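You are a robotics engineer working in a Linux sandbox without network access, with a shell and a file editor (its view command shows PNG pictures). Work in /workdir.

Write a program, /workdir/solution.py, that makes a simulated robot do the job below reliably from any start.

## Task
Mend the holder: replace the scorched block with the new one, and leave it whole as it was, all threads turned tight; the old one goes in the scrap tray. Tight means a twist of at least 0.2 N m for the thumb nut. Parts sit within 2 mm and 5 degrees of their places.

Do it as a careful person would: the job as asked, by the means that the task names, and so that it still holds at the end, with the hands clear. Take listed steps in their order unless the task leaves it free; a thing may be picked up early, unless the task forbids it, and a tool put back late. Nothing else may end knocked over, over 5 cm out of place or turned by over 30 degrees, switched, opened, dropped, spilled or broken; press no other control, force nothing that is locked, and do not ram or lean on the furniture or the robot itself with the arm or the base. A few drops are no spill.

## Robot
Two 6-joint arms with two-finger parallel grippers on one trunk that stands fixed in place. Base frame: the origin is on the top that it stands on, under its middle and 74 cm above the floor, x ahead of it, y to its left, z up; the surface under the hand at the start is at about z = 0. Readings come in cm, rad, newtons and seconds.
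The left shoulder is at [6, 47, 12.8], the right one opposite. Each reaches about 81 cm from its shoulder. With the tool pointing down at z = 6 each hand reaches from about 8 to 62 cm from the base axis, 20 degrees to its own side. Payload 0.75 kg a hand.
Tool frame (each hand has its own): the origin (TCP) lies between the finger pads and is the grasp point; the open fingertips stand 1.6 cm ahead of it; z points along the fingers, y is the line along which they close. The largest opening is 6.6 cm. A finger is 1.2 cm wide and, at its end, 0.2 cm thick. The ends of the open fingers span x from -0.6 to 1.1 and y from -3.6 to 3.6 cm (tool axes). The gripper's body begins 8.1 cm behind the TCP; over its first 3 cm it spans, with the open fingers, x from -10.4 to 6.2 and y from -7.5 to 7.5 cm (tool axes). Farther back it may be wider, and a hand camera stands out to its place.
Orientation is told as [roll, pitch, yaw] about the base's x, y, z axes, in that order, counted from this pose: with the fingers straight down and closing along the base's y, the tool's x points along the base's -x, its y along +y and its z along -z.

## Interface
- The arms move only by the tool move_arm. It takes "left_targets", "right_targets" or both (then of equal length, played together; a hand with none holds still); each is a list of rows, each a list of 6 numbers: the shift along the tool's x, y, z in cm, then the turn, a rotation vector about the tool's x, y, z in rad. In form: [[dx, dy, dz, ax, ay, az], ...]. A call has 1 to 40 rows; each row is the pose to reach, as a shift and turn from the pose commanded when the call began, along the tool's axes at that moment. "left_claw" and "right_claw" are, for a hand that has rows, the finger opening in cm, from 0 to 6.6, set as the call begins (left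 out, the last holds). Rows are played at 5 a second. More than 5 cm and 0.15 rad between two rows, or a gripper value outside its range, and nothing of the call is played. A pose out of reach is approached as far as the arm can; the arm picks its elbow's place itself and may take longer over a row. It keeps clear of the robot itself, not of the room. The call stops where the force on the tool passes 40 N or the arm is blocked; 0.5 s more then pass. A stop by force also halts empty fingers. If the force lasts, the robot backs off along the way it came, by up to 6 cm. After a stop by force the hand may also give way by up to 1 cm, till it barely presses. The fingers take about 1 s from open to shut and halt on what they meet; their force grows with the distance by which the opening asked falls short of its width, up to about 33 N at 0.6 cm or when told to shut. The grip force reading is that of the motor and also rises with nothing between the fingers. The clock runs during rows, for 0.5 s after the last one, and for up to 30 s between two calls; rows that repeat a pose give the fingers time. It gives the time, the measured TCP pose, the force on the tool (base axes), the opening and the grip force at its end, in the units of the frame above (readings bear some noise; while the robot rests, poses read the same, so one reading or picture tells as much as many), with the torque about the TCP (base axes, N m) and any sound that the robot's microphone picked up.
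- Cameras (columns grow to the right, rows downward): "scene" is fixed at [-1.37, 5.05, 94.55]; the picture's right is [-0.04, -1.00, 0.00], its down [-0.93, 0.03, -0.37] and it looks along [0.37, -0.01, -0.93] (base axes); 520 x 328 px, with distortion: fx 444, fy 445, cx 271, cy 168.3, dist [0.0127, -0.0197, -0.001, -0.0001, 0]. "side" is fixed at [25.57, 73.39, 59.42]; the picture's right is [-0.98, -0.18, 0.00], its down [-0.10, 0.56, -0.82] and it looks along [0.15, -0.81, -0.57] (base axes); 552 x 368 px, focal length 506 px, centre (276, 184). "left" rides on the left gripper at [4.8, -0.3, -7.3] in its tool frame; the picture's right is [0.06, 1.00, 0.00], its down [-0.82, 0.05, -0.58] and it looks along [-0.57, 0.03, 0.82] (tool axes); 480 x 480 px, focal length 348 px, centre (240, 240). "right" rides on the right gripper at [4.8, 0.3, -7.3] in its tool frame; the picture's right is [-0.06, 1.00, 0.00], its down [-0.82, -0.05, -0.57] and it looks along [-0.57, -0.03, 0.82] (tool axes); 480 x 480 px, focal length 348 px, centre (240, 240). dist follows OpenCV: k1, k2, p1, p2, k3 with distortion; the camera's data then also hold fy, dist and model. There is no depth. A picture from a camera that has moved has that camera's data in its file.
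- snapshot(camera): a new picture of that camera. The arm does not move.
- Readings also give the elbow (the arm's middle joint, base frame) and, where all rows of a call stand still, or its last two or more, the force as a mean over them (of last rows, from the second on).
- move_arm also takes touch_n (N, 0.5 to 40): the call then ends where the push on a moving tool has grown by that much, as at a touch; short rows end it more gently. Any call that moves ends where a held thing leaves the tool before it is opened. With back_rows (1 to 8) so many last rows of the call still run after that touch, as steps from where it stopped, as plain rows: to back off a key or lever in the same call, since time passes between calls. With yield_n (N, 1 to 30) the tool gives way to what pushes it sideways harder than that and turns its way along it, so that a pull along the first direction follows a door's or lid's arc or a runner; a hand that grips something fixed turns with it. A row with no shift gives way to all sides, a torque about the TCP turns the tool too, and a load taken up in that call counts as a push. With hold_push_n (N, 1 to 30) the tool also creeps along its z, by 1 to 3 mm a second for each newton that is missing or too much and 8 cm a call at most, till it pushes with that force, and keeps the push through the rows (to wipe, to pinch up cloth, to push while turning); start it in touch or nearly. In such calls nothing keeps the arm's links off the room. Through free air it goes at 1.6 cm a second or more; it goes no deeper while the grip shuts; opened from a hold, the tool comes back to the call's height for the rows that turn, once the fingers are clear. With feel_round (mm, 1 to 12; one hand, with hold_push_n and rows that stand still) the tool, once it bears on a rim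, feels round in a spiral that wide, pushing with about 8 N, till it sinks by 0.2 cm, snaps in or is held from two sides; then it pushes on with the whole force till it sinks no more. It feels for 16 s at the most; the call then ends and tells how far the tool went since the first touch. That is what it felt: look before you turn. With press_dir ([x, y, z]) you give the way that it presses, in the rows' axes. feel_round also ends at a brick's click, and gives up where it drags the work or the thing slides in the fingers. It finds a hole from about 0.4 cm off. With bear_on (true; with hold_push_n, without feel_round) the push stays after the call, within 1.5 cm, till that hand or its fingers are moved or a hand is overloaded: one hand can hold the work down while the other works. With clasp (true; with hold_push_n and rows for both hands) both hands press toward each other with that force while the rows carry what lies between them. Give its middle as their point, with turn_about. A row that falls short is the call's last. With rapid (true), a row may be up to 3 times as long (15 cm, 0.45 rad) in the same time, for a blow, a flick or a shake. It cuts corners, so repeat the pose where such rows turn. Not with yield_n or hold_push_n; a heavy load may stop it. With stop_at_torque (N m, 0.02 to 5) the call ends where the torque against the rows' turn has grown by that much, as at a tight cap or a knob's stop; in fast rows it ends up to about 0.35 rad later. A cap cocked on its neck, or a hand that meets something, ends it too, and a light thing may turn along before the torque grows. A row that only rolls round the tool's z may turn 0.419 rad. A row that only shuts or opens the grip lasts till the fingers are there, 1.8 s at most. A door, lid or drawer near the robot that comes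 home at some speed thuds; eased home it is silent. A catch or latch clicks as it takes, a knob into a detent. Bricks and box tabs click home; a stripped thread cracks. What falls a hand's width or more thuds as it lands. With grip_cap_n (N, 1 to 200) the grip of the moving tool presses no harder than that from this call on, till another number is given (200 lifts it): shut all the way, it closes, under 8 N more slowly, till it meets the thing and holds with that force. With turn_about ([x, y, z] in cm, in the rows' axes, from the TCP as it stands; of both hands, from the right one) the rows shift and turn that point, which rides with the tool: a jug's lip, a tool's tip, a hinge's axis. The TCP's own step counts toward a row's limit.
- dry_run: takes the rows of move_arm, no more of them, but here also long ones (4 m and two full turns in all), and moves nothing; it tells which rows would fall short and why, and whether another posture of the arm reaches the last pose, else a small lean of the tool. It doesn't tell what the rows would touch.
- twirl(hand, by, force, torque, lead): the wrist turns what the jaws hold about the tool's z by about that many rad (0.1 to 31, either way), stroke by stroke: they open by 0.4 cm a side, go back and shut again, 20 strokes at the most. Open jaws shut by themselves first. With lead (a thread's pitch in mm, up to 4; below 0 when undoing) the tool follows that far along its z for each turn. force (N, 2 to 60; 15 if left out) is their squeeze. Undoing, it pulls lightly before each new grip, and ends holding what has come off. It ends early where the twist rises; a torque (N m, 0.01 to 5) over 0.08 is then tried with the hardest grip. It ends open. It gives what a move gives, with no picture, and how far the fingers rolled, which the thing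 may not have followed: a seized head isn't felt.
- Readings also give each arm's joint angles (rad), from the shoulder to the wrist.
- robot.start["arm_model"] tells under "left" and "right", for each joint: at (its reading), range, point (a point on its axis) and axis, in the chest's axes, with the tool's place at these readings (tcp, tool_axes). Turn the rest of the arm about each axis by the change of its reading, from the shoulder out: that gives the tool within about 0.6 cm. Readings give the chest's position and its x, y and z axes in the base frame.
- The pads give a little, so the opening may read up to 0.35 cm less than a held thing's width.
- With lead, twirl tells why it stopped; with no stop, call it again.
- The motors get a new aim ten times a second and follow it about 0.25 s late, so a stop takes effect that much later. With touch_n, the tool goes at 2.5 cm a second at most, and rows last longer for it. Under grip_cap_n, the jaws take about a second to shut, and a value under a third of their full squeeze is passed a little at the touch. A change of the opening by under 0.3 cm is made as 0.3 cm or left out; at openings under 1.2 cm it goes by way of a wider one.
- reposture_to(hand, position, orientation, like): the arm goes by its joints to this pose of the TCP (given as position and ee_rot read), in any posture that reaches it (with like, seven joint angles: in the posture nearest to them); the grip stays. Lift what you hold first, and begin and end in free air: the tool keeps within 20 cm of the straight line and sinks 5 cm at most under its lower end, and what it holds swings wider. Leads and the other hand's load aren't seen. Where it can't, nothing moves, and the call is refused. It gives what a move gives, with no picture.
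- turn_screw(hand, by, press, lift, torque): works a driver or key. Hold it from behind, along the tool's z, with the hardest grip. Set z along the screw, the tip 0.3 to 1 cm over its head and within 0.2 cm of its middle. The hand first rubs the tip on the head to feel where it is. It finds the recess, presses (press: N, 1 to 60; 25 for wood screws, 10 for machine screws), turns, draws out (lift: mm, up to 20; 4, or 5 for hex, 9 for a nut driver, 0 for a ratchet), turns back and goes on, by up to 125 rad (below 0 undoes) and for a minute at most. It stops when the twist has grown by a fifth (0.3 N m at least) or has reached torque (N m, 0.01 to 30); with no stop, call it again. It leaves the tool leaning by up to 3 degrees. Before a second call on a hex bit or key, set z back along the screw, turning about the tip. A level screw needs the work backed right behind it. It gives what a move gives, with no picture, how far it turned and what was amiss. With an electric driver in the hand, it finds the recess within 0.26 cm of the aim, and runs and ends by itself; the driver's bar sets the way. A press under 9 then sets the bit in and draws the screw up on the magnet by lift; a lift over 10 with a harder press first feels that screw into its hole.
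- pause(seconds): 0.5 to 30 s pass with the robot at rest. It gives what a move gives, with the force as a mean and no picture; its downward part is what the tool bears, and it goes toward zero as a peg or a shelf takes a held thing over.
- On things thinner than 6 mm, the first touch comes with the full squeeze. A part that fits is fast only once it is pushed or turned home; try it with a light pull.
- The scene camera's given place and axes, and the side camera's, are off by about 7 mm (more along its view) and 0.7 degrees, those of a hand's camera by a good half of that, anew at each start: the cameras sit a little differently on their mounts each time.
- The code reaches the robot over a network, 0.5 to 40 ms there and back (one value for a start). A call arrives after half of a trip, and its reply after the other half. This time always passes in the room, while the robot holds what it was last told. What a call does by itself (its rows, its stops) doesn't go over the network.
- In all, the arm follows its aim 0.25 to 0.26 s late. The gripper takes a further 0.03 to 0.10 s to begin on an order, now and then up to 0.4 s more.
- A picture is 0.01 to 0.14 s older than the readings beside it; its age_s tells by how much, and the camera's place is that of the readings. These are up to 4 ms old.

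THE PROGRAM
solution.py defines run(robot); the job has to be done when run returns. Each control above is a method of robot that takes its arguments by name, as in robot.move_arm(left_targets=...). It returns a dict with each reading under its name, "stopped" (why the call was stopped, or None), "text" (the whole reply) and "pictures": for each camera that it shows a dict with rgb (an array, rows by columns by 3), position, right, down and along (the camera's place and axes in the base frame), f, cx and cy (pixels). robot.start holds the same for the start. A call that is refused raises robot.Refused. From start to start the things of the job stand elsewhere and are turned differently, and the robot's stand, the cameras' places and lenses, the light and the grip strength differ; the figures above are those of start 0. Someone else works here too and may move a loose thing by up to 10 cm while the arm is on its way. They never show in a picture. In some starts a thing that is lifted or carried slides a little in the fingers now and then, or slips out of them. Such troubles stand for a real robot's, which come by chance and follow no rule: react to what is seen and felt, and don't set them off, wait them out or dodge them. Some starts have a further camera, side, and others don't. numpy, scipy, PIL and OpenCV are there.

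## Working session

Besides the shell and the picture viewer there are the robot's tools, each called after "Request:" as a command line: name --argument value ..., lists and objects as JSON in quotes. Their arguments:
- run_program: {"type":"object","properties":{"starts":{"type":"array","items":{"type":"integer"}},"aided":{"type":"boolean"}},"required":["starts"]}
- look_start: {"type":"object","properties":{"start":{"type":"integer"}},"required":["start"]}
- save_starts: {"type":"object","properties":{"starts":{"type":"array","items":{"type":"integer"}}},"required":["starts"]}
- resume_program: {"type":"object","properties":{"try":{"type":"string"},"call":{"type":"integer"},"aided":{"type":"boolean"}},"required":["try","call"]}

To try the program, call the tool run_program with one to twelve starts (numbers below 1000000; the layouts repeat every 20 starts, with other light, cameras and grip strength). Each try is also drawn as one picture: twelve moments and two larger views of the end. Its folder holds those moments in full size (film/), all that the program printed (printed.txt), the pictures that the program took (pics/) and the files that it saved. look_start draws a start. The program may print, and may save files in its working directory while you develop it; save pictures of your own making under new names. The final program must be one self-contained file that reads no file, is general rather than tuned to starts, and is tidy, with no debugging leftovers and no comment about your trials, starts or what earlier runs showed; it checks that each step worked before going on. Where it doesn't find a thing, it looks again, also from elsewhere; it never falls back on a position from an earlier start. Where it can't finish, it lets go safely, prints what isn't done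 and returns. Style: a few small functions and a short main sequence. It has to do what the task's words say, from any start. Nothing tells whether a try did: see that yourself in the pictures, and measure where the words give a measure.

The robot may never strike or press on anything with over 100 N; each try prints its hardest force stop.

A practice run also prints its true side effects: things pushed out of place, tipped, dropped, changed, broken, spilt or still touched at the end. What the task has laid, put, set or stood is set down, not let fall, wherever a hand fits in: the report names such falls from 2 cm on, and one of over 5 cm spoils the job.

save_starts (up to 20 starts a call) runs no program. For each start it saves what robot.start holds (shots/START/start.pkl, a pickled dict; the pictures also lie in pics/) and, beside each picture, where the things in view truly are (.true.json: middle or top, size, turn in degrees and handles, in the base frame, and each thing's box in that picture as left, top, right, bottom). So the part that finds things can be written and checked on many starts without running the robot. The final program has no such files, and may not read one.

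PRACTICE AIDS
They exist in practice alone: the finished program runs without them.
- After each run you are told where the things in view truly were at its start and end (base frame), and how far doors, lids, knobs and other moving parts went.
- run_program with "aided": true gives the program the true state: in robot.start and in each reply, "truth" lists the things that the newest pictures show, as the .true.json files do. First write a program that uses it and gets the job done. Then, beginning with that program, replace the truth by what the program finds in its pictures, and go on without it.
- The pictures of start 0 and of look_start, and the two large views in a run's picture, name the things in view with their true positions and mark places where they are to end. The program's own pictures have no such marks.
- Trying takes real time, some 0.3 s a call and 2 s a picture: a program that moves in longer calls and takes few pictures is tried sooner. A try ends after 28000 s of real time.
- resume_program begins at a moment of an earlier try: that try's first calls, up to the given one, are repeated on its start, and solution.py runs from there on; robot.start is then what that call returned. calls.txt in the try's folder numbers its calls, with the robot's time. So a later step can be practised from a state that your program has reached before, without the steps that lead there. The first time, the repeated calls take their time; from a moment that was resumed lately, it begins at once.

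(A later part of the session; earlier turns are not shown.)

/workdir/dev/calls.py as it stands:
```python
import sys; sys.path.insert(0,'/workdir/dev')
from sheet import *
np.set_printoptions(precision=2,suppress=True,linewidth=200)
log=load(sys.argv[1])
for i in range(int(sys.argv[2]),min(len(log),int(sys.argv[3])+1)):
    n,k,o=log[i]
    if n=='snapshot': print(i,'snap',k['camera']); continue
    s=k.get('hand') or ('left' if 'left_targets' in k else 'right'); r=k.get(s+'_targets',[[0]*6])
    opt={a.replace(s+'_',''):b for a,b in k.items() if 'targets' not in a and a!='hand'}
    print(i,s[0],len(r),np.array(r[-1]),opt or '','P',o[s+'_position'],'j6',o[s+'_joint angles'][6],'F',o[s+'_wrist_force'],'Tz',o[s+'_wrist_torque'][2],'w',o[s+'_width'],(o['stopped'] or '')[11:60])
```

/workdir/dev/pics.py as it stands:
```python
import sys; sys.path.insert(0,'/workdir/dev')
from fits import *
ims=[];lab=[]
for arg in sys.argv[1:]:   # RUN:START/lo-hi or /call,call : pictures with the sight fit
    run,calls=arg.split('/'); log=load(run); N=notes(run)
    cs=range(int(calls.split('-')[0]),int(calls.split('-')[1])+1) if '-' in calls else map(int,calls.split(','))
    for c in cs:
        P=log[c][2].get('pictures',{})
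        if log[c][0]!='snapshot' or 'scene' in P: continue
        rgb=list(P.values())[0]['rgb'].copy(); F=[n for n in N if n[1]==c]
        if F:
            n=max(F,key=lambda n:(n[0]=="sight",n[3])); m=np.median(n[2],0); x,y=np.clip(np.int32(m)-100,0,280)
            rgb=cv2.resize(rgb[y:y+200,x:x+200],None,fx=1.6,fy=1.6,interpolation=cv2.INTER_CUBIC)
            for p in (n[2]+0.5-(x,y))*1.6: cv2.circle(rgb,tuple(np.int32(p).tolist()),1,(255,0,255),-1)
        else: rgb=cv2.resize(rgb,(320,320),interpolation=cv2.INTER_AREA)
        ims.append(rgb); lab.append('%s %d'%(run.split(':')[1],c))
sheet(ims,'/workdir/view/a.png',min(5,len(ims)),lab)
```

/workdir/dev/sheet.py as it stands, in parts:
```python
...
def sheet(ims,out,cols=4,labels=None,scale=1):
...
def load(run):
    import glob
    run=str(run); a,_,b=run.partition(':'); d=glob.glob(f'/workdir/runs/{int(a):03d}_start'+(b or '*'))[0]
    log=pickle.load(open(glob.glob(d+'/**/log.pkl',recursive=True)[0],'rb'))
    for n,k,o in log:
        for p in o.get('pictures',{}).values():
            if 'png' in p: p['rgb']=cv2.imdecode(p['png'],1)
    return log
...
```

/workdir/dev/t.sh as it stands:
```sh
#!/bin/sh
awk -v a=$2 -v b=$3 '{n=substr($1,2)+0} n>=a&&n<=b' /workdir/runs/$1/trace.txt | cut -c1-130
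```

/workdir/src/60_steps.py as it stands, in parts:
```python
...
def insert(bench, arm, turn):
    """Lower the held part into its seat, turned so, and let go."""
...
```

View /workdir/view/a.png

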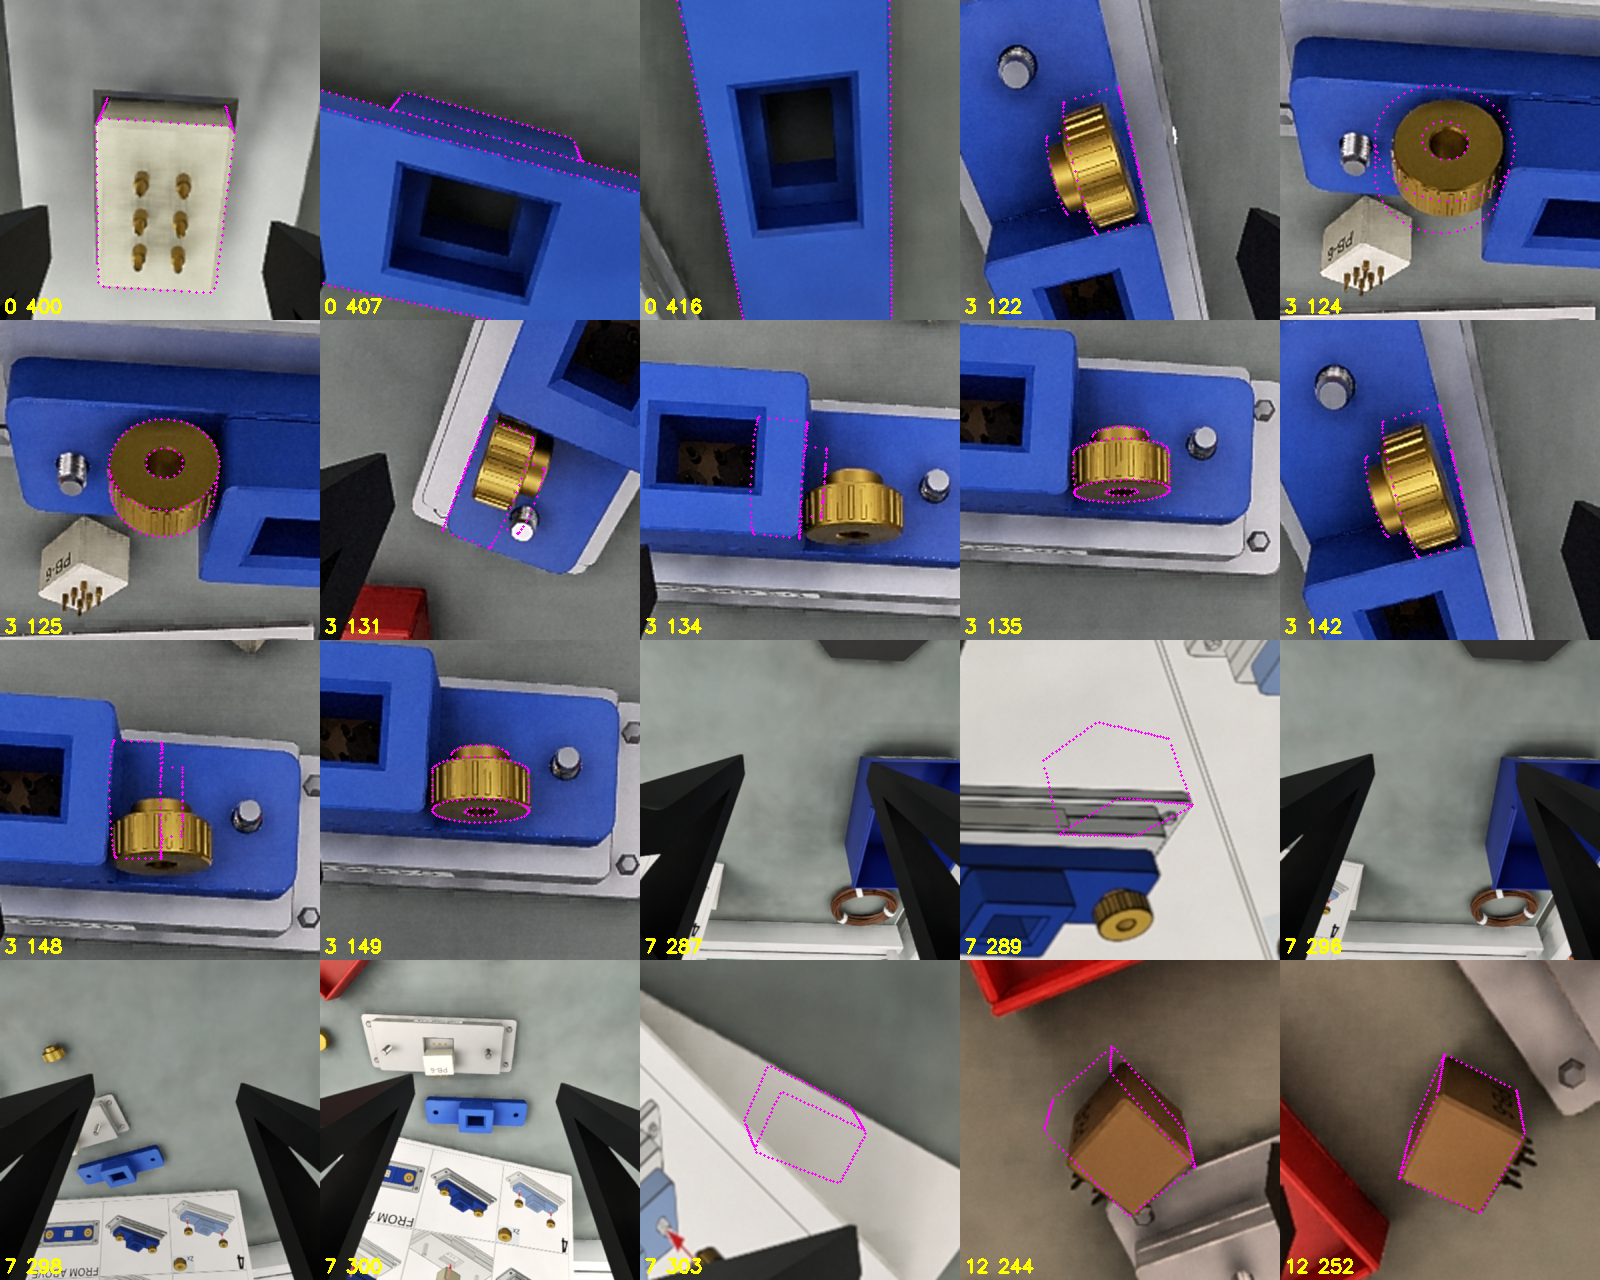

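```bash
cd /workdir && f() { echo "--- $1"; dev/t.sh 027_start$1 $2 $3 | grep -v "> \|cpu 0$" | cut -c1-100 ; }; f 2 630 690; f 18 277 310;  f 18 401 492; f 10 513 572;  python3 dev/pics.py 27:2/635-659 27:18/402-491 
```

```text
--- 2
[630] DROP thumb nut [-0.1  -6.65  5.26]
[630] TROUBLE dropped thumb nut
[639]  sight thumb nut 0.86 0.83 tilt 0 | 0.65 0.74 tilt 20 | [29.77 -1.78  5.29] cpu 10
[639]   true [([29.5, -1.4, 5.3], 0)]
[642]   true [([29.5, -1.4, 5.3], 0)]
[644]   true [([29.5, -1.4, 5.3], 0)]
[659] TROUBLE the thumb nut is stuck
[667]  sight thumb nut 0.91 0.88 tilt 0 | 0.62 0.71 tilt 23 | [29.83 -1.82  5.39] cpu 12
[667]   true [([29.5, -1.4, 5.3], 0)]
[672]   true [([29.5, -1.4, 5.3], 0)]
[674]   true [([29.5, -1.4, 5.3], 0)]
[688] TROUBLE the thumb nut is stuck
--- 18
[277] DROP scorched block [ -1.24 -16.36   7.03]
[277] TROUBLE dropped scorched block
[281]  sight scorched block 1.11 0.81 tilt 90 | 0.77 0.62 tilt 111 | [ 21.34 -11.93   1.77] cpu 6
[281]   true [([21.9, -11.9, 1.6], 90)]
[284]   true [([21.9, -11.9, 1.6], 90)]
[285]  sight scorched block 0.80 0.48 tilt 90 | 0.68 0.41 tilt 180 | [ 21.6  -12.22   1.59] cpu 6
[285]   true [([21.9, -11.9, 1.6], 90)]
[285] TROUBLE the scorched block is not where it was
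[295]  sight scorched block 0.79 0.70 tilt 0 | 0.78 0.68 tilt 88 | [ 21.47 -12.23   1.08] cpu 7
[307] TROUBLE the fingers missed the scorched block
--- 18
[401] DROP new block [0.27 0.05 4.97]
[401] TROUBLE dropped new block
[408]  sight new block 0.99 0.70 tilt 91 | 0.96 0.80 tilt 112 | [23.73 -2.68  3.79] cpu 7
[408]   true [([23.7, -2.9, 3.7], 90)]
[411]   true [([23.7, -2.9, 3.7], 90)]
[412] TROUBLE the hand met something on its way
[419]  sight new block 0.92 0.84 tilt 0 | 0.48 0.55 tilt 22 | [23.67 -2.79  3.54] cpu 10
[419]   true [([23.7, -2.9, 3.7], 90)]
[423]   true [([23.7, -2.9, 3.7], 90)]
[425]   true [([23.7, -2.9, 3.7], 90)]
[430] TROUBLE the hand met something on its way
[438]  sight new block 1.14 0.84 tilt 92 | 0.80 0.71 tilt 0 | [23.67 -2.71  3.79] cpu 10
[438]   true [([23.6, -3.0, 3.7], 90)]
[440]   true [([23.6, -3.0, 3.7], 90)]
[441] TROUBLE the hand met something on its way
[449]  sight new block 1.08 0.89 tilt 109 | 1.02 0.70 tilt 90 | [24.2  -2.54  3.46] cpu 10
[449]   true [([23.6, -3.0, 3.7], 90)]
[451]   true [([23.6, -3.0, 3.7], 90)]
[456]   true [([23.6, -3.0, 3.7], 90)]
[458]   true [([23.6, -3.0, 3.7], 90)]
[465] TROUBLE the fingers missed the new block
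[476]  sight new block 0.41 0.28 tilt 26 | 0.33 0.28 tilt 0 | [23.22 -0.1   4.03] cpu 8
[476]   true []
[476] TROUBLE the new block is not where it was
[483]  sight new block 0.96 0.70 tilt 89 | 0.93 0.84 tilt 0 | [24.76  3.81  3.79] cpu 11
[483]   true [([24.6, 3.7, 3.7], 90)]
[483] TROUBLE there is no room to take the toppled new block
[491]  sight new block 1.13 0.81 tilt 92 | 0.75 0.71 tilt 180 | [24.76  3.79  3.79] cpu 11
[491]   true [([24.6, 3.7, 3.7], 90)]
[491] TROUBLE there is no room to take the toppled new block
--- 10
[513] DROP thumb nut [ 0.25 -0.91  8.49]
[513] TROUBLE dropped thumb nut
[519]  sight thumb nut 0.59 0.68 tilt 27 | 0.41 0.56 tilt 153 | [24.28 -0.55  7.08] cpu 6
[519]   true [([24.5, 0.0, 3.1], 0), ([24.5, 0.0, 4.2], 0), ([24.6, -0.2, 6.6], 62)]
[524]   true [([24.5, 0.0, 3.1], 0), ([24.5, 0.0, 4.2], 0), ([24.6, -0.2, 6.6], 62)]
[526]   true [([24.5, 0.0, 3.1], 0), ([24.5, 0.0, 4.2], 0), ([24.6, -0.2, 6.6], 62)]
[527]  sight thumb nut 0.51 0.61 tilt 46 | 0.51 0.61 tilt 65 | [23.83 -0.41  3.69] cpu 9
[527]   true [([24.5, 0.0, 3.1], 0), ([24.5, 0.0, 4.2], 0), ([24.6, -0.2, 6.6], 62)]
[527] TROUBLE the thumb nut has turned
[533]  sight thumb nut 0.46 0.55 tilt 26 | 0.45 0.42 tilt 0 | [24.17 -0.48  7.13] cpu 6
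[533]   true [([24.5, 0.0, 3.1], 0), ([24.5, 0.0, 4.2], 0), ([24.6, -0.2, 6.6], 62)]
[537]   true [([24.5, 0.0, 3.1], 0), ([24.5, 0.0, 4.2], 0), ([24.6, -0.2, 6.6], 62)]
[539]   true [([24.5, 0.0, 3.1], 0), ([24.5, 0.0, 4.2], 0), ([24.6, -0.2, 6.6], 62)]
[539] TROUBLE the thumb nut has turned
[546]  sight thumb nut 0.64 0.75 tilt 73 | 0.50 0.63 tilt 107 | [24.89  0.07  5.3 ] cpu 13
[546]   true [([24.5, 0.0, 3.1], 0), ([24.5, 0.0, 4.2], 0), ([24.6, -0.2, 6.6], 62)]
[546] TROUBLE there is no room to take the toppled thumb nut
[551]  sight thumb nut 0.64 0.73 tilt 26 | 0.55 0.52 tilt 0 | [24.29 -0.52  7.06] cpu 13
[551]   true [([24.5, 0.0, 3.1], 0), ([24.5, 0.0, 4.2], 0), ([24.6, -0.2, 6.6], 62)]
[556]   true [([24.5, 0.0, 3.1], 0), ([24.5, 0.0, 4.2], 0), ([24.6, -0.2, 6.6], 62)]
[558]   true [([24.5, 0.0, 3.1], 0), ([24.5, 0.0, 4.2], 0), ([24.6, -0.2, 6.6], 62)]
[559]  sight thumb nut 0.57 0.70 tilt 112 | 0.56 0.53 tilt 0 | [23.45 -0.08  3.99] cpu 9
[559]   true [([24.5, 0.0, 3.1], 0), ([24.5, 0.0, 4.2], 0), ([24.6, -0.2, 6.6], 62)]
[559] TROUBLE the thumb nut has turned
[565]  sight thumb nut 0.58 0.68 tilt 27 | 0.51 0.48 tilt 0 | [24.28 -0.53  7.07] cpu 6
[565]   true [([24.5, 0.0, 3.1], 0), ([24.5, 0.0, 4.2], 0), ([24.6, -0.2, 6.6], 62)]
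[569]   true [([24.5, 0.0, 3.1], 0), ([24.5, 0.0, 4.2], 0), ([24.6, -0.2, 6.6], 62)]
[571]   true [([24.5, 0.0, 3.1], 0), ([24.5, 0.0, 4.2], 0), ([24.6, -0.2, 6.6], 62)]
[571] TROUBLE the thumb nut has turned
```

View /workdir/view/a.png

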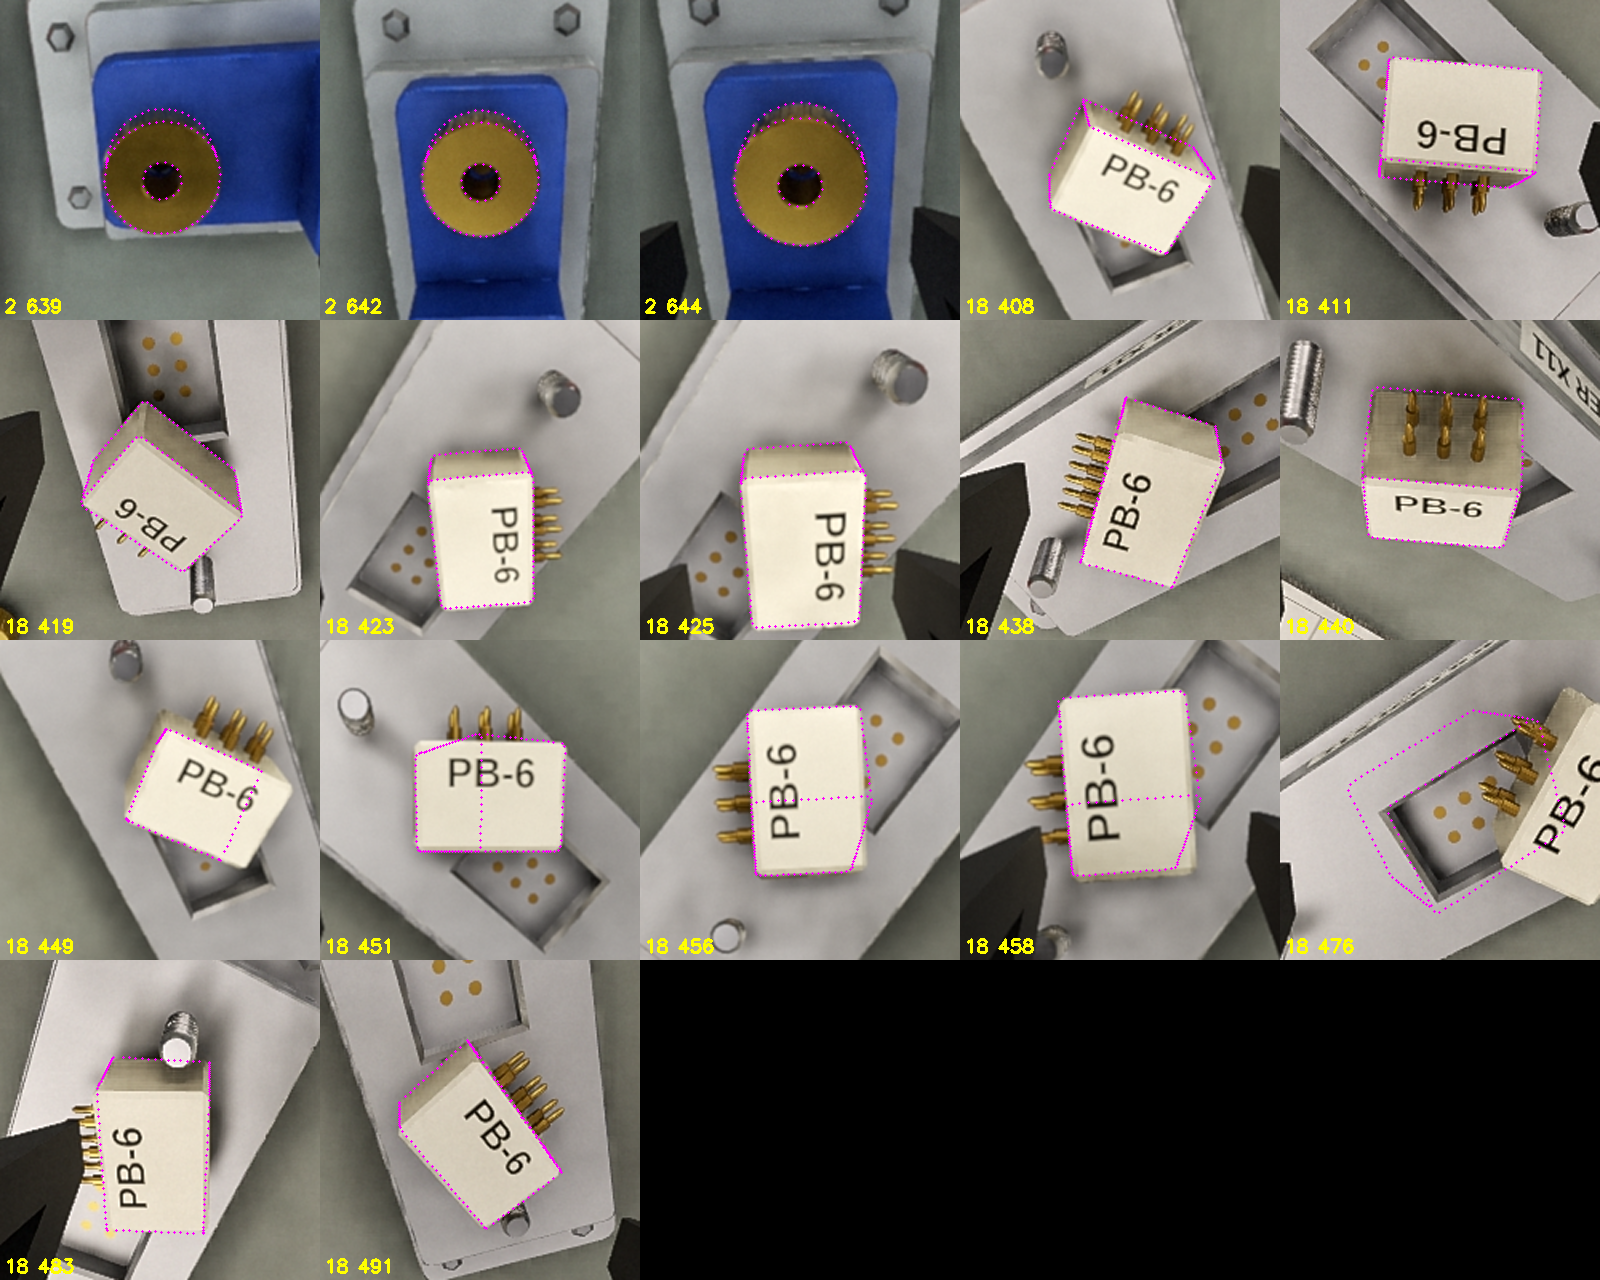

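```bash
cd /workdir && python3 dev/calls.py 27:2 654 660 | cut -c1-150; python3 dev/calls.py 27:18 409 413| cut -c1-190; python3 dev/calls.py 27:18 426 431| cut -c1-150;  dev/t.sh 027_start1 227 700 | grep -v "> \|cpu 0$" | awk '/true/{ if (p) print substr($0,1,60); p=0; next} {p=/sight/; print substr($0,1,100)}' | head -90
```

```text
654 r 1 [0. 0. 0. 0. 0. 0.] {'grip_cap_n': 34, 'claw': 0.0} P [29.07, -1.05, 6.57] j6 -0.485 F [-1.3, -0.6, 2.6] Tz -0.02 w 2.58 
655 r 3 [-0.48 -0.06 -1.89  0.01 -0.03  0.01] {'touch_n': 25} P [29.07, -1.06, 6.59] j6 -0.48 F [0.8, 2.3, -16.1] Tz 0.04 w 2.58 
656 r 4 [-0.04  0.01 -0.6  -0.    0.   -0.01] {'touch_n': 25} P [29.07, -1.11, 6.7] j6 -0.482 F [1.8, 5.0, -20.4] Tz -0.07 w 2.58 
657 r 2 [ 0.39  0.06  1.72 -0.01  0.02  0.01]  P [29.07, -1.1, 6.68] j6 -0.482 F [-0.6, 0.3, -0.9] Tz 0.0 w 2.58 
658 r 1 [0. 0. 0. 0. 0. 0.] {'grip_cap_n': 34, 'claw': 3.886094217990011} P [29.07, -1.11, 6.68] j6 -0.478 F [-0.5, -0.1, -1.0] Tz 0.0 w 3.88 
659 r 4 [-0.41  0.01 -3.63  0.01 -0.01  0.  ]  P [29.06, -1.24, 9.18] j6 -0.469 F [0.4, 1.2, -1.6] Tz 0.01 w 3.88 
660 r 2 [ 0.22  0.01  0.66 -0.01  0.01 -0.  ]  P [29.08, -1.21, 9.2] j6 -0.469 F [-0.5, 1.6, -0.3] Tz -0.02 w 3.88 
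409 r 16 [ 40.24 -16.06 -13.55   0.01   0.02   1.2 ]  P [25.15, -47.07, 23.4] j6 -0.03 F [0.4, 0.9, -1.8] Tz -0.02 w 6.58 
410 l 19 [  1.67 -50.38  15.7   -0.78   0.38   2.3 ] {'claw': 6.6} P [21.16, -3.38, 8.68] j6 -1.192 F [-0.7, 3.1, 1.4] Tz 0.01 w 6.43 
411 snap left
412 l 25 [ 0.26  0.28 -1.27  0.06 -0.07 -3.14] {'claw': 6.6} P [20.93, -3.51, 8.85] j6 -0.726 F [0.0, -0.1, 1.2] Tz -0.08 w 6.43 
413 l 2 [ 0.  0.  0.  0.  0. -0.]  P [20.93, -3.51, 8.85] j6 -0.726 F [0.3, 0.1, 0.8] Tz -0.03 w 6.43 
426 r 3 [-0.23  0.41  1.38 -0.02  0.01  0.01] {'touch_n': 12} P [23.65, -1.76, 6.94] j6 -1.07 F [0.7, 0.3, 1.4] Tz 0.05 w 3.77 
427 r 2 [ 0.45 -0.15 -0.86  0.01 -0.01  0.  ] {'touch_n': 12} P [23.51, -1.93, 6.76] j6 -1.072 F [-0.3, 3.2, 0.2] Tz -0.02 w 3.77 
428 r 2 [ 0.15 -0.09 -0.1   0.01 -0.    0.01] {'touch_n': 12} P [23.57, -1.92, 6.75] j6 -1.072 F [1.2, 3.6, -0.2] Tz -0.01 w 3.77 
429 r 3 [ 0.16  0.18  2.82 -0.02  0.01  0.  ] {'touch_n': 12} P [23.8, -1.85, 5.52] j6 -1.072 F [-1.2, -0.9, 8.5] Tz 0.04 w 3.83 
430 r 2 [-0.26 -0.33 -1.29  0.02 -0.01 -0.01]  P [23.74, -2.0, 5.52] j6 -1.077 F [-0.9, -1.5, -0.7] Tz -0.01 w 3.77 
431 r 2 [ 0.07  0.14 -0.01 -0.01 -0.   -0.  ]  P [23.77, -1.97, 5.53] j6 -1.077 F [-0.1, 1.0, 0.1] Tz -0.04 w 3.77 
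[227] DROP scorched block [-0.11  0.1   2.72]
[227] TROUBLE dropped scorched block
[236]  sight scorched block 1.02 0.79 tilt 19 | 0.91 0.56 tilt 0 | [24.57  4.67  3.36] cpu 7
[236]   true [([24.5, 5.0, 3.1], 0)]
[246] TROUBLE the hand met something on its way
[255]  sight scorched block 1.11 0.88 tilt 15 | 0.88 0.66 tilt 38 | [24.79  5.35  3.45] cpu 10
[255]   true [([24.5, 5.0, 3.1], 0)]
[271] held 0.57 [1.05 0.02 2.43] [-34.9  -0.2]
[280] held 0.57 [1.06 0.01 2.4 ] [-34.9  -0.1]
[281] STOP row 3 (right hand): touch
[281] TROUBLE the hand met something on its way
[283] held 0.54 [1.07 0.01 2.69] [-24.4  -0.2]
[286] STOP row 3 (right hand): touch
[298]  sight scorched block 1.24 0.89 tilt 0 | 0.82 0.82 tilt 92 | [ 13.33 -18.28   1.18] cpu 4
[301]   true []
[302]  sight scorched block 0.60 0.39 tilt 43 | 0.53 0.18 tilt 0 | [  9.62 -20.1    2.16] cpu 3
[302]   true []
[302] TROUBLE the scorched block is not where it was
[310]  sight scorched block 1.33 0.98 tilt 0 | 1.06 0.76 tilt 88 | [  7.6  -20.66   1.18] cpu 3
[324] held 0.91 [ 0.05 -0.    2.97] [0.1 0.1]
[329] held 0.94 [ 0.03 -0.01  2.99] [0.2 0.3]
[331] held 0.98 [ 0.03 -0.    2.95] [0.6 0.2]
[333] STOP row 5 (right hand): touch
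[345]  sight new block 1.34 0.99 tilt 0 | 0.75 0.69 tilt 89 | [31.82 12.35  1.27] cpu 3
[356] held 0.87 [-0.07  0.01  2.9 ] [ 0.6 -0.2]
[360] DROP new block [ 0.14 -0.01  4.4 ]
[360] TROUBLE dropped new block
[369]  sight new block 1.20 0.97 tilt 20 | 0.61 0.70 tilt 107 | [24.49  5.03  3.35] cpu 7
[369]   true [([24.2, 5.2, 3.8], 21)]
[381] held 0.93 [-0.41 -0.01  2.46] [35.2  0.2]
[386] held 0.74 [-0.55  0.11  2.88] [35.6 -0.1]
[389] STOP row 6 (left hand): touch
[396]  sight new block 1.30 0.95 tilt 0 | 0.97 0.79 tilt 92 | [34.17 36.4   1.28] cpu 3
[406] held 0.9 [ 0.09 -0.01  2.97] [0.2 0. ]
[411] DROP new block [ 0.31 -0.05  4.36]
[411] TROUBLE dropped new block
[419]  sight new block 0.79 0.49 tilt 91 | 0.70 0.49 tilt 49 | [22.32  5.24  3.14] cpu 6
[419]   true [([23.8, 5.2, 3.5], 82)]
[419] TROUBLE the new block is not where it was
[426]  sight new block 0.77 0.74 tilt 85 | 0.65 0.44 tilt 53 | [22.03  3.64  2.89] cpu 6
[426]   true [([23.8, 5.2, 3.5], 82)]
[431]  sight new block 0.79 0.71 tilt 69 | 0.74 0.70 tilt 90 | [22.02  4.88  2.22] cpu 16
[431]   true [([23.8, 5.2, 3.5], 82)]
[436]  sight new block 0.94 0.64 tilt 91 | 0.70 0.55 tilt 158 | [22.18  4.57  2.17] cpu 15
[436]   true [([23.8, 5.2, 3.5], 82)]
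[436] TROUBLE there is no room to take the toppled new block
[444]  sight new block 0.64 0.64 tilt 90 | 0.50 0.57 tilt 23 | [22.89  8.67  3.8 ] cpu 7
[444]   true [([23.8, 5.2, 3.5], 82)]
[447]  sight new block 0.02 0.00 tilt 89 | -0.03 0.00 tilt 180 | [22.55  9.03  3.42] cpu 11
[447]   true [([23.8, 5.2, 3.5], 82)]
[447] TROUBLE the new block is not where it was
[455]  sight new block 0.76 0.46 tilt 91 | 0.72 0.51 tilt 53 | [22.16  5.18  2.71] cpu 8
[455]   true [([23.8, 5.2, 3.5], 82)]
[455] TROUBLE the new block is not where it was
[462]  sight new block 0.75 0.72 tilt 86 | 0.62 0.44 tilt 67 | [22.04  3.83  3.63] cpu 7
[462]   true [([23.8, 5.2, 3.5], 82)]
[471]  sight new block 1.03 0.73 tilt 90 | 0.94 0.84 tilt 0 | [24.65  4.78  3.74] cpu 16
[471]   true [([23.8, 5.2, 3.5], 82)]
[483] held 0.43 [-0.58 -0.22  1.65] [56.4  0.7]
[492] TROUBLE the new block does not show in the fingers
[494] TROUBLE the new block does not show in the fingers
[496] TROUBLE the new block does not show in the fingers
[498] TROUBLE the new block does not show in the fingers
[499] STOP row 4 (left hand): touch
[508]  sight new block 1.04 0.92 tilt 88 | 0.87 0.81 tilt 0 | [33.8  37.26  1.44] cpu 7
[508]   true [([33.6, 37.8, 1.3], 90)]
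[523] held 0.75 [1.35 0.05 1.46] [-55.3  -0.5]
[525] held 0.75 [1.39 0.04 1.4 ] [-55.   -0.7]
[528] STOP row 5 (left hand): touch
[533]  sight new block 1.05 0.94 tilt 88 | 0.87 0.80 tilt 0 | [34.54 37.27  1.44] cpu 4
[533]   true [([34.4, 37.8, 1.3], 90)]
[544] held 0.85 [1.36 0.02 1.55] [-53.1   0.2]
[546] held 0.79 [1.48 0.07 1.24] [-53.1   0.2]
[547] TROUBLE the hand met something on its way
[551] held 0.84 [1.49 0.08 1.23] [-53.1   0.2]
[553] STOP row 3 (left hand): touch
[564]  sight new block 1.20 0.90 tilt 92 | 0.87 0.79 tilt 0 | [34.47 37.37  1.75] cpu 3
[564]   true [([34.8, 37.6, 1.3], 90)]
[568]  sight new block 1.21 0.94 tilt 180 | 1.16 0.84 tilt 93 | [34.89 37.05  1.37] cpu 3
[568]   true [([34.8, 37.6, 1.3], 90)]
[585] held 0.94 [-0.63  0.07  2.1 ] [35.1  0. ]
[587] held 0.97 [-0.64  0.07  2.11] [35.1  0.1]
[591] STOP row 5 (left hand): touch
[598]  sight new block 1.18 0.88 tilt 90 | 0.96 0.88 tilt 0 | [33.42 36.51  1.67] cpu 4
[598]   true [([33.8, 36.7, 1.3], 90)]
[602]  sight new block 1.21 0.94 tilt 180 | 1.15 0.83 tilt 89 | [33.9  36.22  1.34] cpu 4
[602]   true [([33.8, 36.7, 1.3], 90)]
[614] held 0.92 [-0.68 -0.03  2.28] [34.8  0.2]
[616] held 0.94 [-0.69 -0.03  2.29] [34.8  0.2]
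[619] STOP row 5 (left hand): touch
```

```bash
cd /workdir && cat > dev/cast.py <<'EOF'
import sys,glob; sys.path.insert(0,'/workdir/dev'); sys.path.insert(0,'/workdir')
from sheet import *
np.set_printoptions(precision=2,suppress=True,linewidth=200)
log=load('27:12')
print([ {k:v for k,v in t.items()} for t in log[244][2]['truth'] if 'scorched' in t['name']])
ims=[];lab=[]
for i,(n,k,o) in enumerate(log):
    if n=='snapshot' and k['camera']=='right': ims.append(o['pictures']['right']['rgb']); lab.append(i)
sheet(ims[::2][:16],'/workdir/view/a.png',8,lab[::2],0.4)
EOF
python3 dev/cast.py
```

```text
[{'name': 'scorched block', 'centre': [31.5, -12.2, 1.8], 'size': [3.6, 2.6, 3.4], 'yaw': 108.0, 'tilt': 90, 'foot_top_z': [0.0, 3.6]}]
```

```bash
cd /workdir && ls && wc -l src/*.py && cat final.sh mk.sh && cat src/10_head.py src/20_shapes.py
```

```text
dev
final.sh
mk.sh
pics
runs
shots
solution.py
src
src_v1
src_v2
src_v3
src_v4
start0
view
   78 src/10_head.py
  103 src/20_shapes.py
  143 src/30_vision.py
  110 src/35_map.py
  233 src/40_arm.py
  378 src/50_bench.py
  409 src/60_steps.py
 1454 total
#!/bin/sh
cat src/[1-6]*.py | grep -v '^ *say(' | sed -e :a -e '/^\n*$/{$d;N;ba' -e '}' > ${1:-solution.py}
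#!/bin/sh
cd /workdir; cat src/[1-6]*.py dev/foot.py > solution.py; python3 -c "import solution"
"""Mend the test holder: swap its scorched block for the new one.

Lengths are in cm and poses are 4 x 4 matrices in the base frame. Each arm first
calibrates itself on the holder, by fitting the holder's edges in its hand camera.
"""
import itertools

import cv2
import numpy as np
from scipy.optimize import least_squares
from scipy.spatial.transform import Rotation


class Trouble(Exception):
    """A step did not work out."""


# ---------------------------------------------------------------- poses

def pose(place=(0, 0, 0), turn=(0, 0, 0)):
    """The pose with this origin, turned by this rotation vector."""
    T = np.eye(4)
    T[:3, :3], T[:3, 3] = cv2.Rodrigues(np.array(turn, float))[0], place
    return T


def spin(angle):
    return pose(turn=(0, 0, angle))


def inv(T):
    return np.linalg.inv(T)


def carried(T, points):
    return points @ T[:3, :3].T + T[:3, 3]


def twist(T):
    """A pose as six numbers: origin and rotation vector."""
    return np.r_[T[:3, 3], Rotation.from_matrix(T[:3, :3]).as_rotvec()]


def nudged(T, step):
    """T shifted, and turned about its own origin, along the outer axes."""
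    out = pose(turn=step[3:]) @ T
    out[:3, 3] = T[:3, 3] + step[:3]
    return out


def gap(target, T):
    """The nudge that takes T to the target."""
    return np.r_[target[:3, 3] - T[:3, 3], twist(target @ inv(T))[3:]]


def pitch(angle):
    return pose(turn=(0, angle, 0))


def raised(T, dz):
    return pose((0, 0, dz)) @ T


def backed(T, distance):
    return T @ pose((0, 0, -distance))


def heading(T):
    return np.arctan2(T[1, 0], T[0, 0])


def norm(v):
    return np.linalg.norm(v, axis=-1)


DOWN = pitch(np.pi)


# ---------------------------------------------------------------- what the parts look like

def box(size_x, size_y, radius, foot, top, x=0.0, y=0.0):
    """An upright box with rounded corners; a full radius makes it a cylinder."""
    return np.array([size_x / 2 - radius, size_y / 2 - radius, radius, foot, top, x, y])


def rim(solid, z, step=0.16):
    """Points round a box at height z, and the outward normals there."""
    half, radius, centre = solid[:2], solid[2], solid[5:]
    points, normals = [], []
    for k, out in enumerate(np.array([[1, 0], [0, 1], [-1, 0], [0, -1]])):
        along = np.array([-out[1], out[0]])
        for share in spread(2 * half[1 - k % 2], step):
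            points.append((out + along * (2 * share - 1)) * half + out * radius)
            normals.append(out)
        for angle in spread(max(radius * np.pi / 2, step), step) * np.pi / 2:
            normals.append(out * np.cos(angle) + along * np.sin(angle))
            points.append((out + along) * half + normals[-1] * radius)
    return np.c_[points + centre, np.full(len(points), z)], np.c_[normals, np.zeros(len(points))]


def spread(length, step):
    count = int(round(length / step))
    return (np.arange(count) + 0.5) / max(count, 1)


class Shape:
    """A thing made of boxes. Marks are further edges on it, each the top rim of a box."""

    def __init__(self, solids, marks=(), feet=True):
        self.solids, self.marks, self.feet = list(solids), list(marks), feet
        rims = [rim(s, s[4]) for s in self.solids + self.marks]
        rims += [rim(s, s[3]) for s in self.solids if feet]
        self.points, normals = (np.vstack(part) for part in zip(*rims))
        self.tangents = np.cross((0, 0, 1), normals)
        self.hull = np.vstack([rim(s, z, 0.4)[0] for s in self.solids for z in s[3:5]])
        self.size = self.hull.max(0) * (2, 2, 1)
        self.middle = np.array([0, 0, self.solids[-1][3:5].mean()])

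    def holds(self, points):
        inside = np.zeros(points.shape[:-1], bool)
        for s in self.solids:
            out = np.abs(points[..., :2] - s[5:]) - s[:2]
            depth = norm(np.maximum(out, 0)) + np.minimum(out.max(-1), 0) - s[2]
            inside |= (depth < -0.005) & (points[..., 2] > s[3] + 0.005) & (points[..., 2] < s[4] - 0.005)
        return inside

    def hides(self, points, eye):
        rays = (eye - points) / norm(eye - points)[:, None]
        return self.holds(points[:, None] + rays[:, None] * np.arange(0.1, 7, 0.2)[:, None]).any(1)

    def edges(self, eye):
        """Points and directions of the edges seen from the eye, upright outlines included."""
        points, tangents = [self.points], [self.tangents]
        for s in self.solids:
            ring = rim(s, 0, 0.04)[0]
            rays = ring - eye
            bearing = np.angle((rays[:, 0] + 1j * rays[:, 1]) / complex(*(s[5:] - eye[:2])))
            heights = s[3] + spread(s[4] - s[3], 0.16)[1:-1] * (s[4] - s[3])
            for corner in ring[[bearing.argmin(), bearing.argmax()]] if np.ptp(bearing) < 3 else ():
                points.append(corner + np.outer(heights, (0, 0, 1)))
                tangents.append(np.tile((0.0, 0.0, 1.0), (len(heights), 1)))
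        points, tangents = np.vstack(points), np.vstack(tangents)
        seen = ~self.hides(points, eye)
        return points[seen], tangents[seen]


class Fingers:
    """The outline of both fingers in the tool frame, as the hand camera sees it."""
    CORNERS = np.array([[1.268, 1.103, -0.5], [0.828, 0.166, 1.658], [0.828, 0.016, 1.658],
                        [-0.16, 0.014, 1.658], [-1.506, 0.391, -2.0]])

    def __init__(self, width):
        self.chains = [(self.CORNERS + (0, width / 2, 0)) * (1, side, 1) for side in (1, -1)]

    def edges(self, eye):
        runs = [(a, b - a) for chain in self.chains for a, b in zip(chain, chain[1:])]
        points = [a + np.outer(spread(norm(d), 0.1), d) for a, d in runs]
        return np.vstack(points), np.vstack([np.tile(d / norm(d), (len(p), 1)) for (_, d), p in zip(runs, points)])


def rod(width, foot, top, y=0.0):
    return box(width, width, width / 2, foot, top, y=y)


def shifted(boxes, T):
    return [b + (0, 0, 0, T[2, 3], T[2, 3], T[0, 3], T[1, 3]) for b in boxes]


# A thing's frame lies under its middle, with y along its length.
STUDS, STUD_TOP, PITCH, POCKET = (-6.4, 6.4), 4.54, 0.125, box(2.96, 3.97, 0, 1.4, 2.4)
BASE = Shape([box(7.15, 20.07, 0.57, 0, 0.49), box(6.32, 16.3, 0.36, 0.49, 2.4)]
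             + [rod(0.78, 2.4, 4.44, y) for y in STUDS],
             [POCKET] + [rod(0.58, 0, STUD_TOP, y) for y in STUDS], feet=False)
NEST = Shape([box(4.4, 16, 0.62, 0, 1.4), box(4.4, 5.2, 0.34, 1.4, 3.6)],
             [box(2.3, 3.1, 0, 0, 3.6)] + [rod(0.86, 0, 1.4, y) for y in STUDS])
NUT = Shape([rod(1.6, 0, 0.5), rod(2.69, 0.5, 1.59)], [rod(0.89, 0, 1.6), rod(0.89, 0, -0.01)])
BLOCK = Shape([box(2.61, 3.61, 0.18, 0, 2.39)])
PINS = Shape([box(1.1, 1.9, 0.1, 2.4, 3.4)])
TRAY, TRAY_FLOOR = Shape([box(10, 14, 0.1, 0, 2.8)], feet=False), 0.4
```

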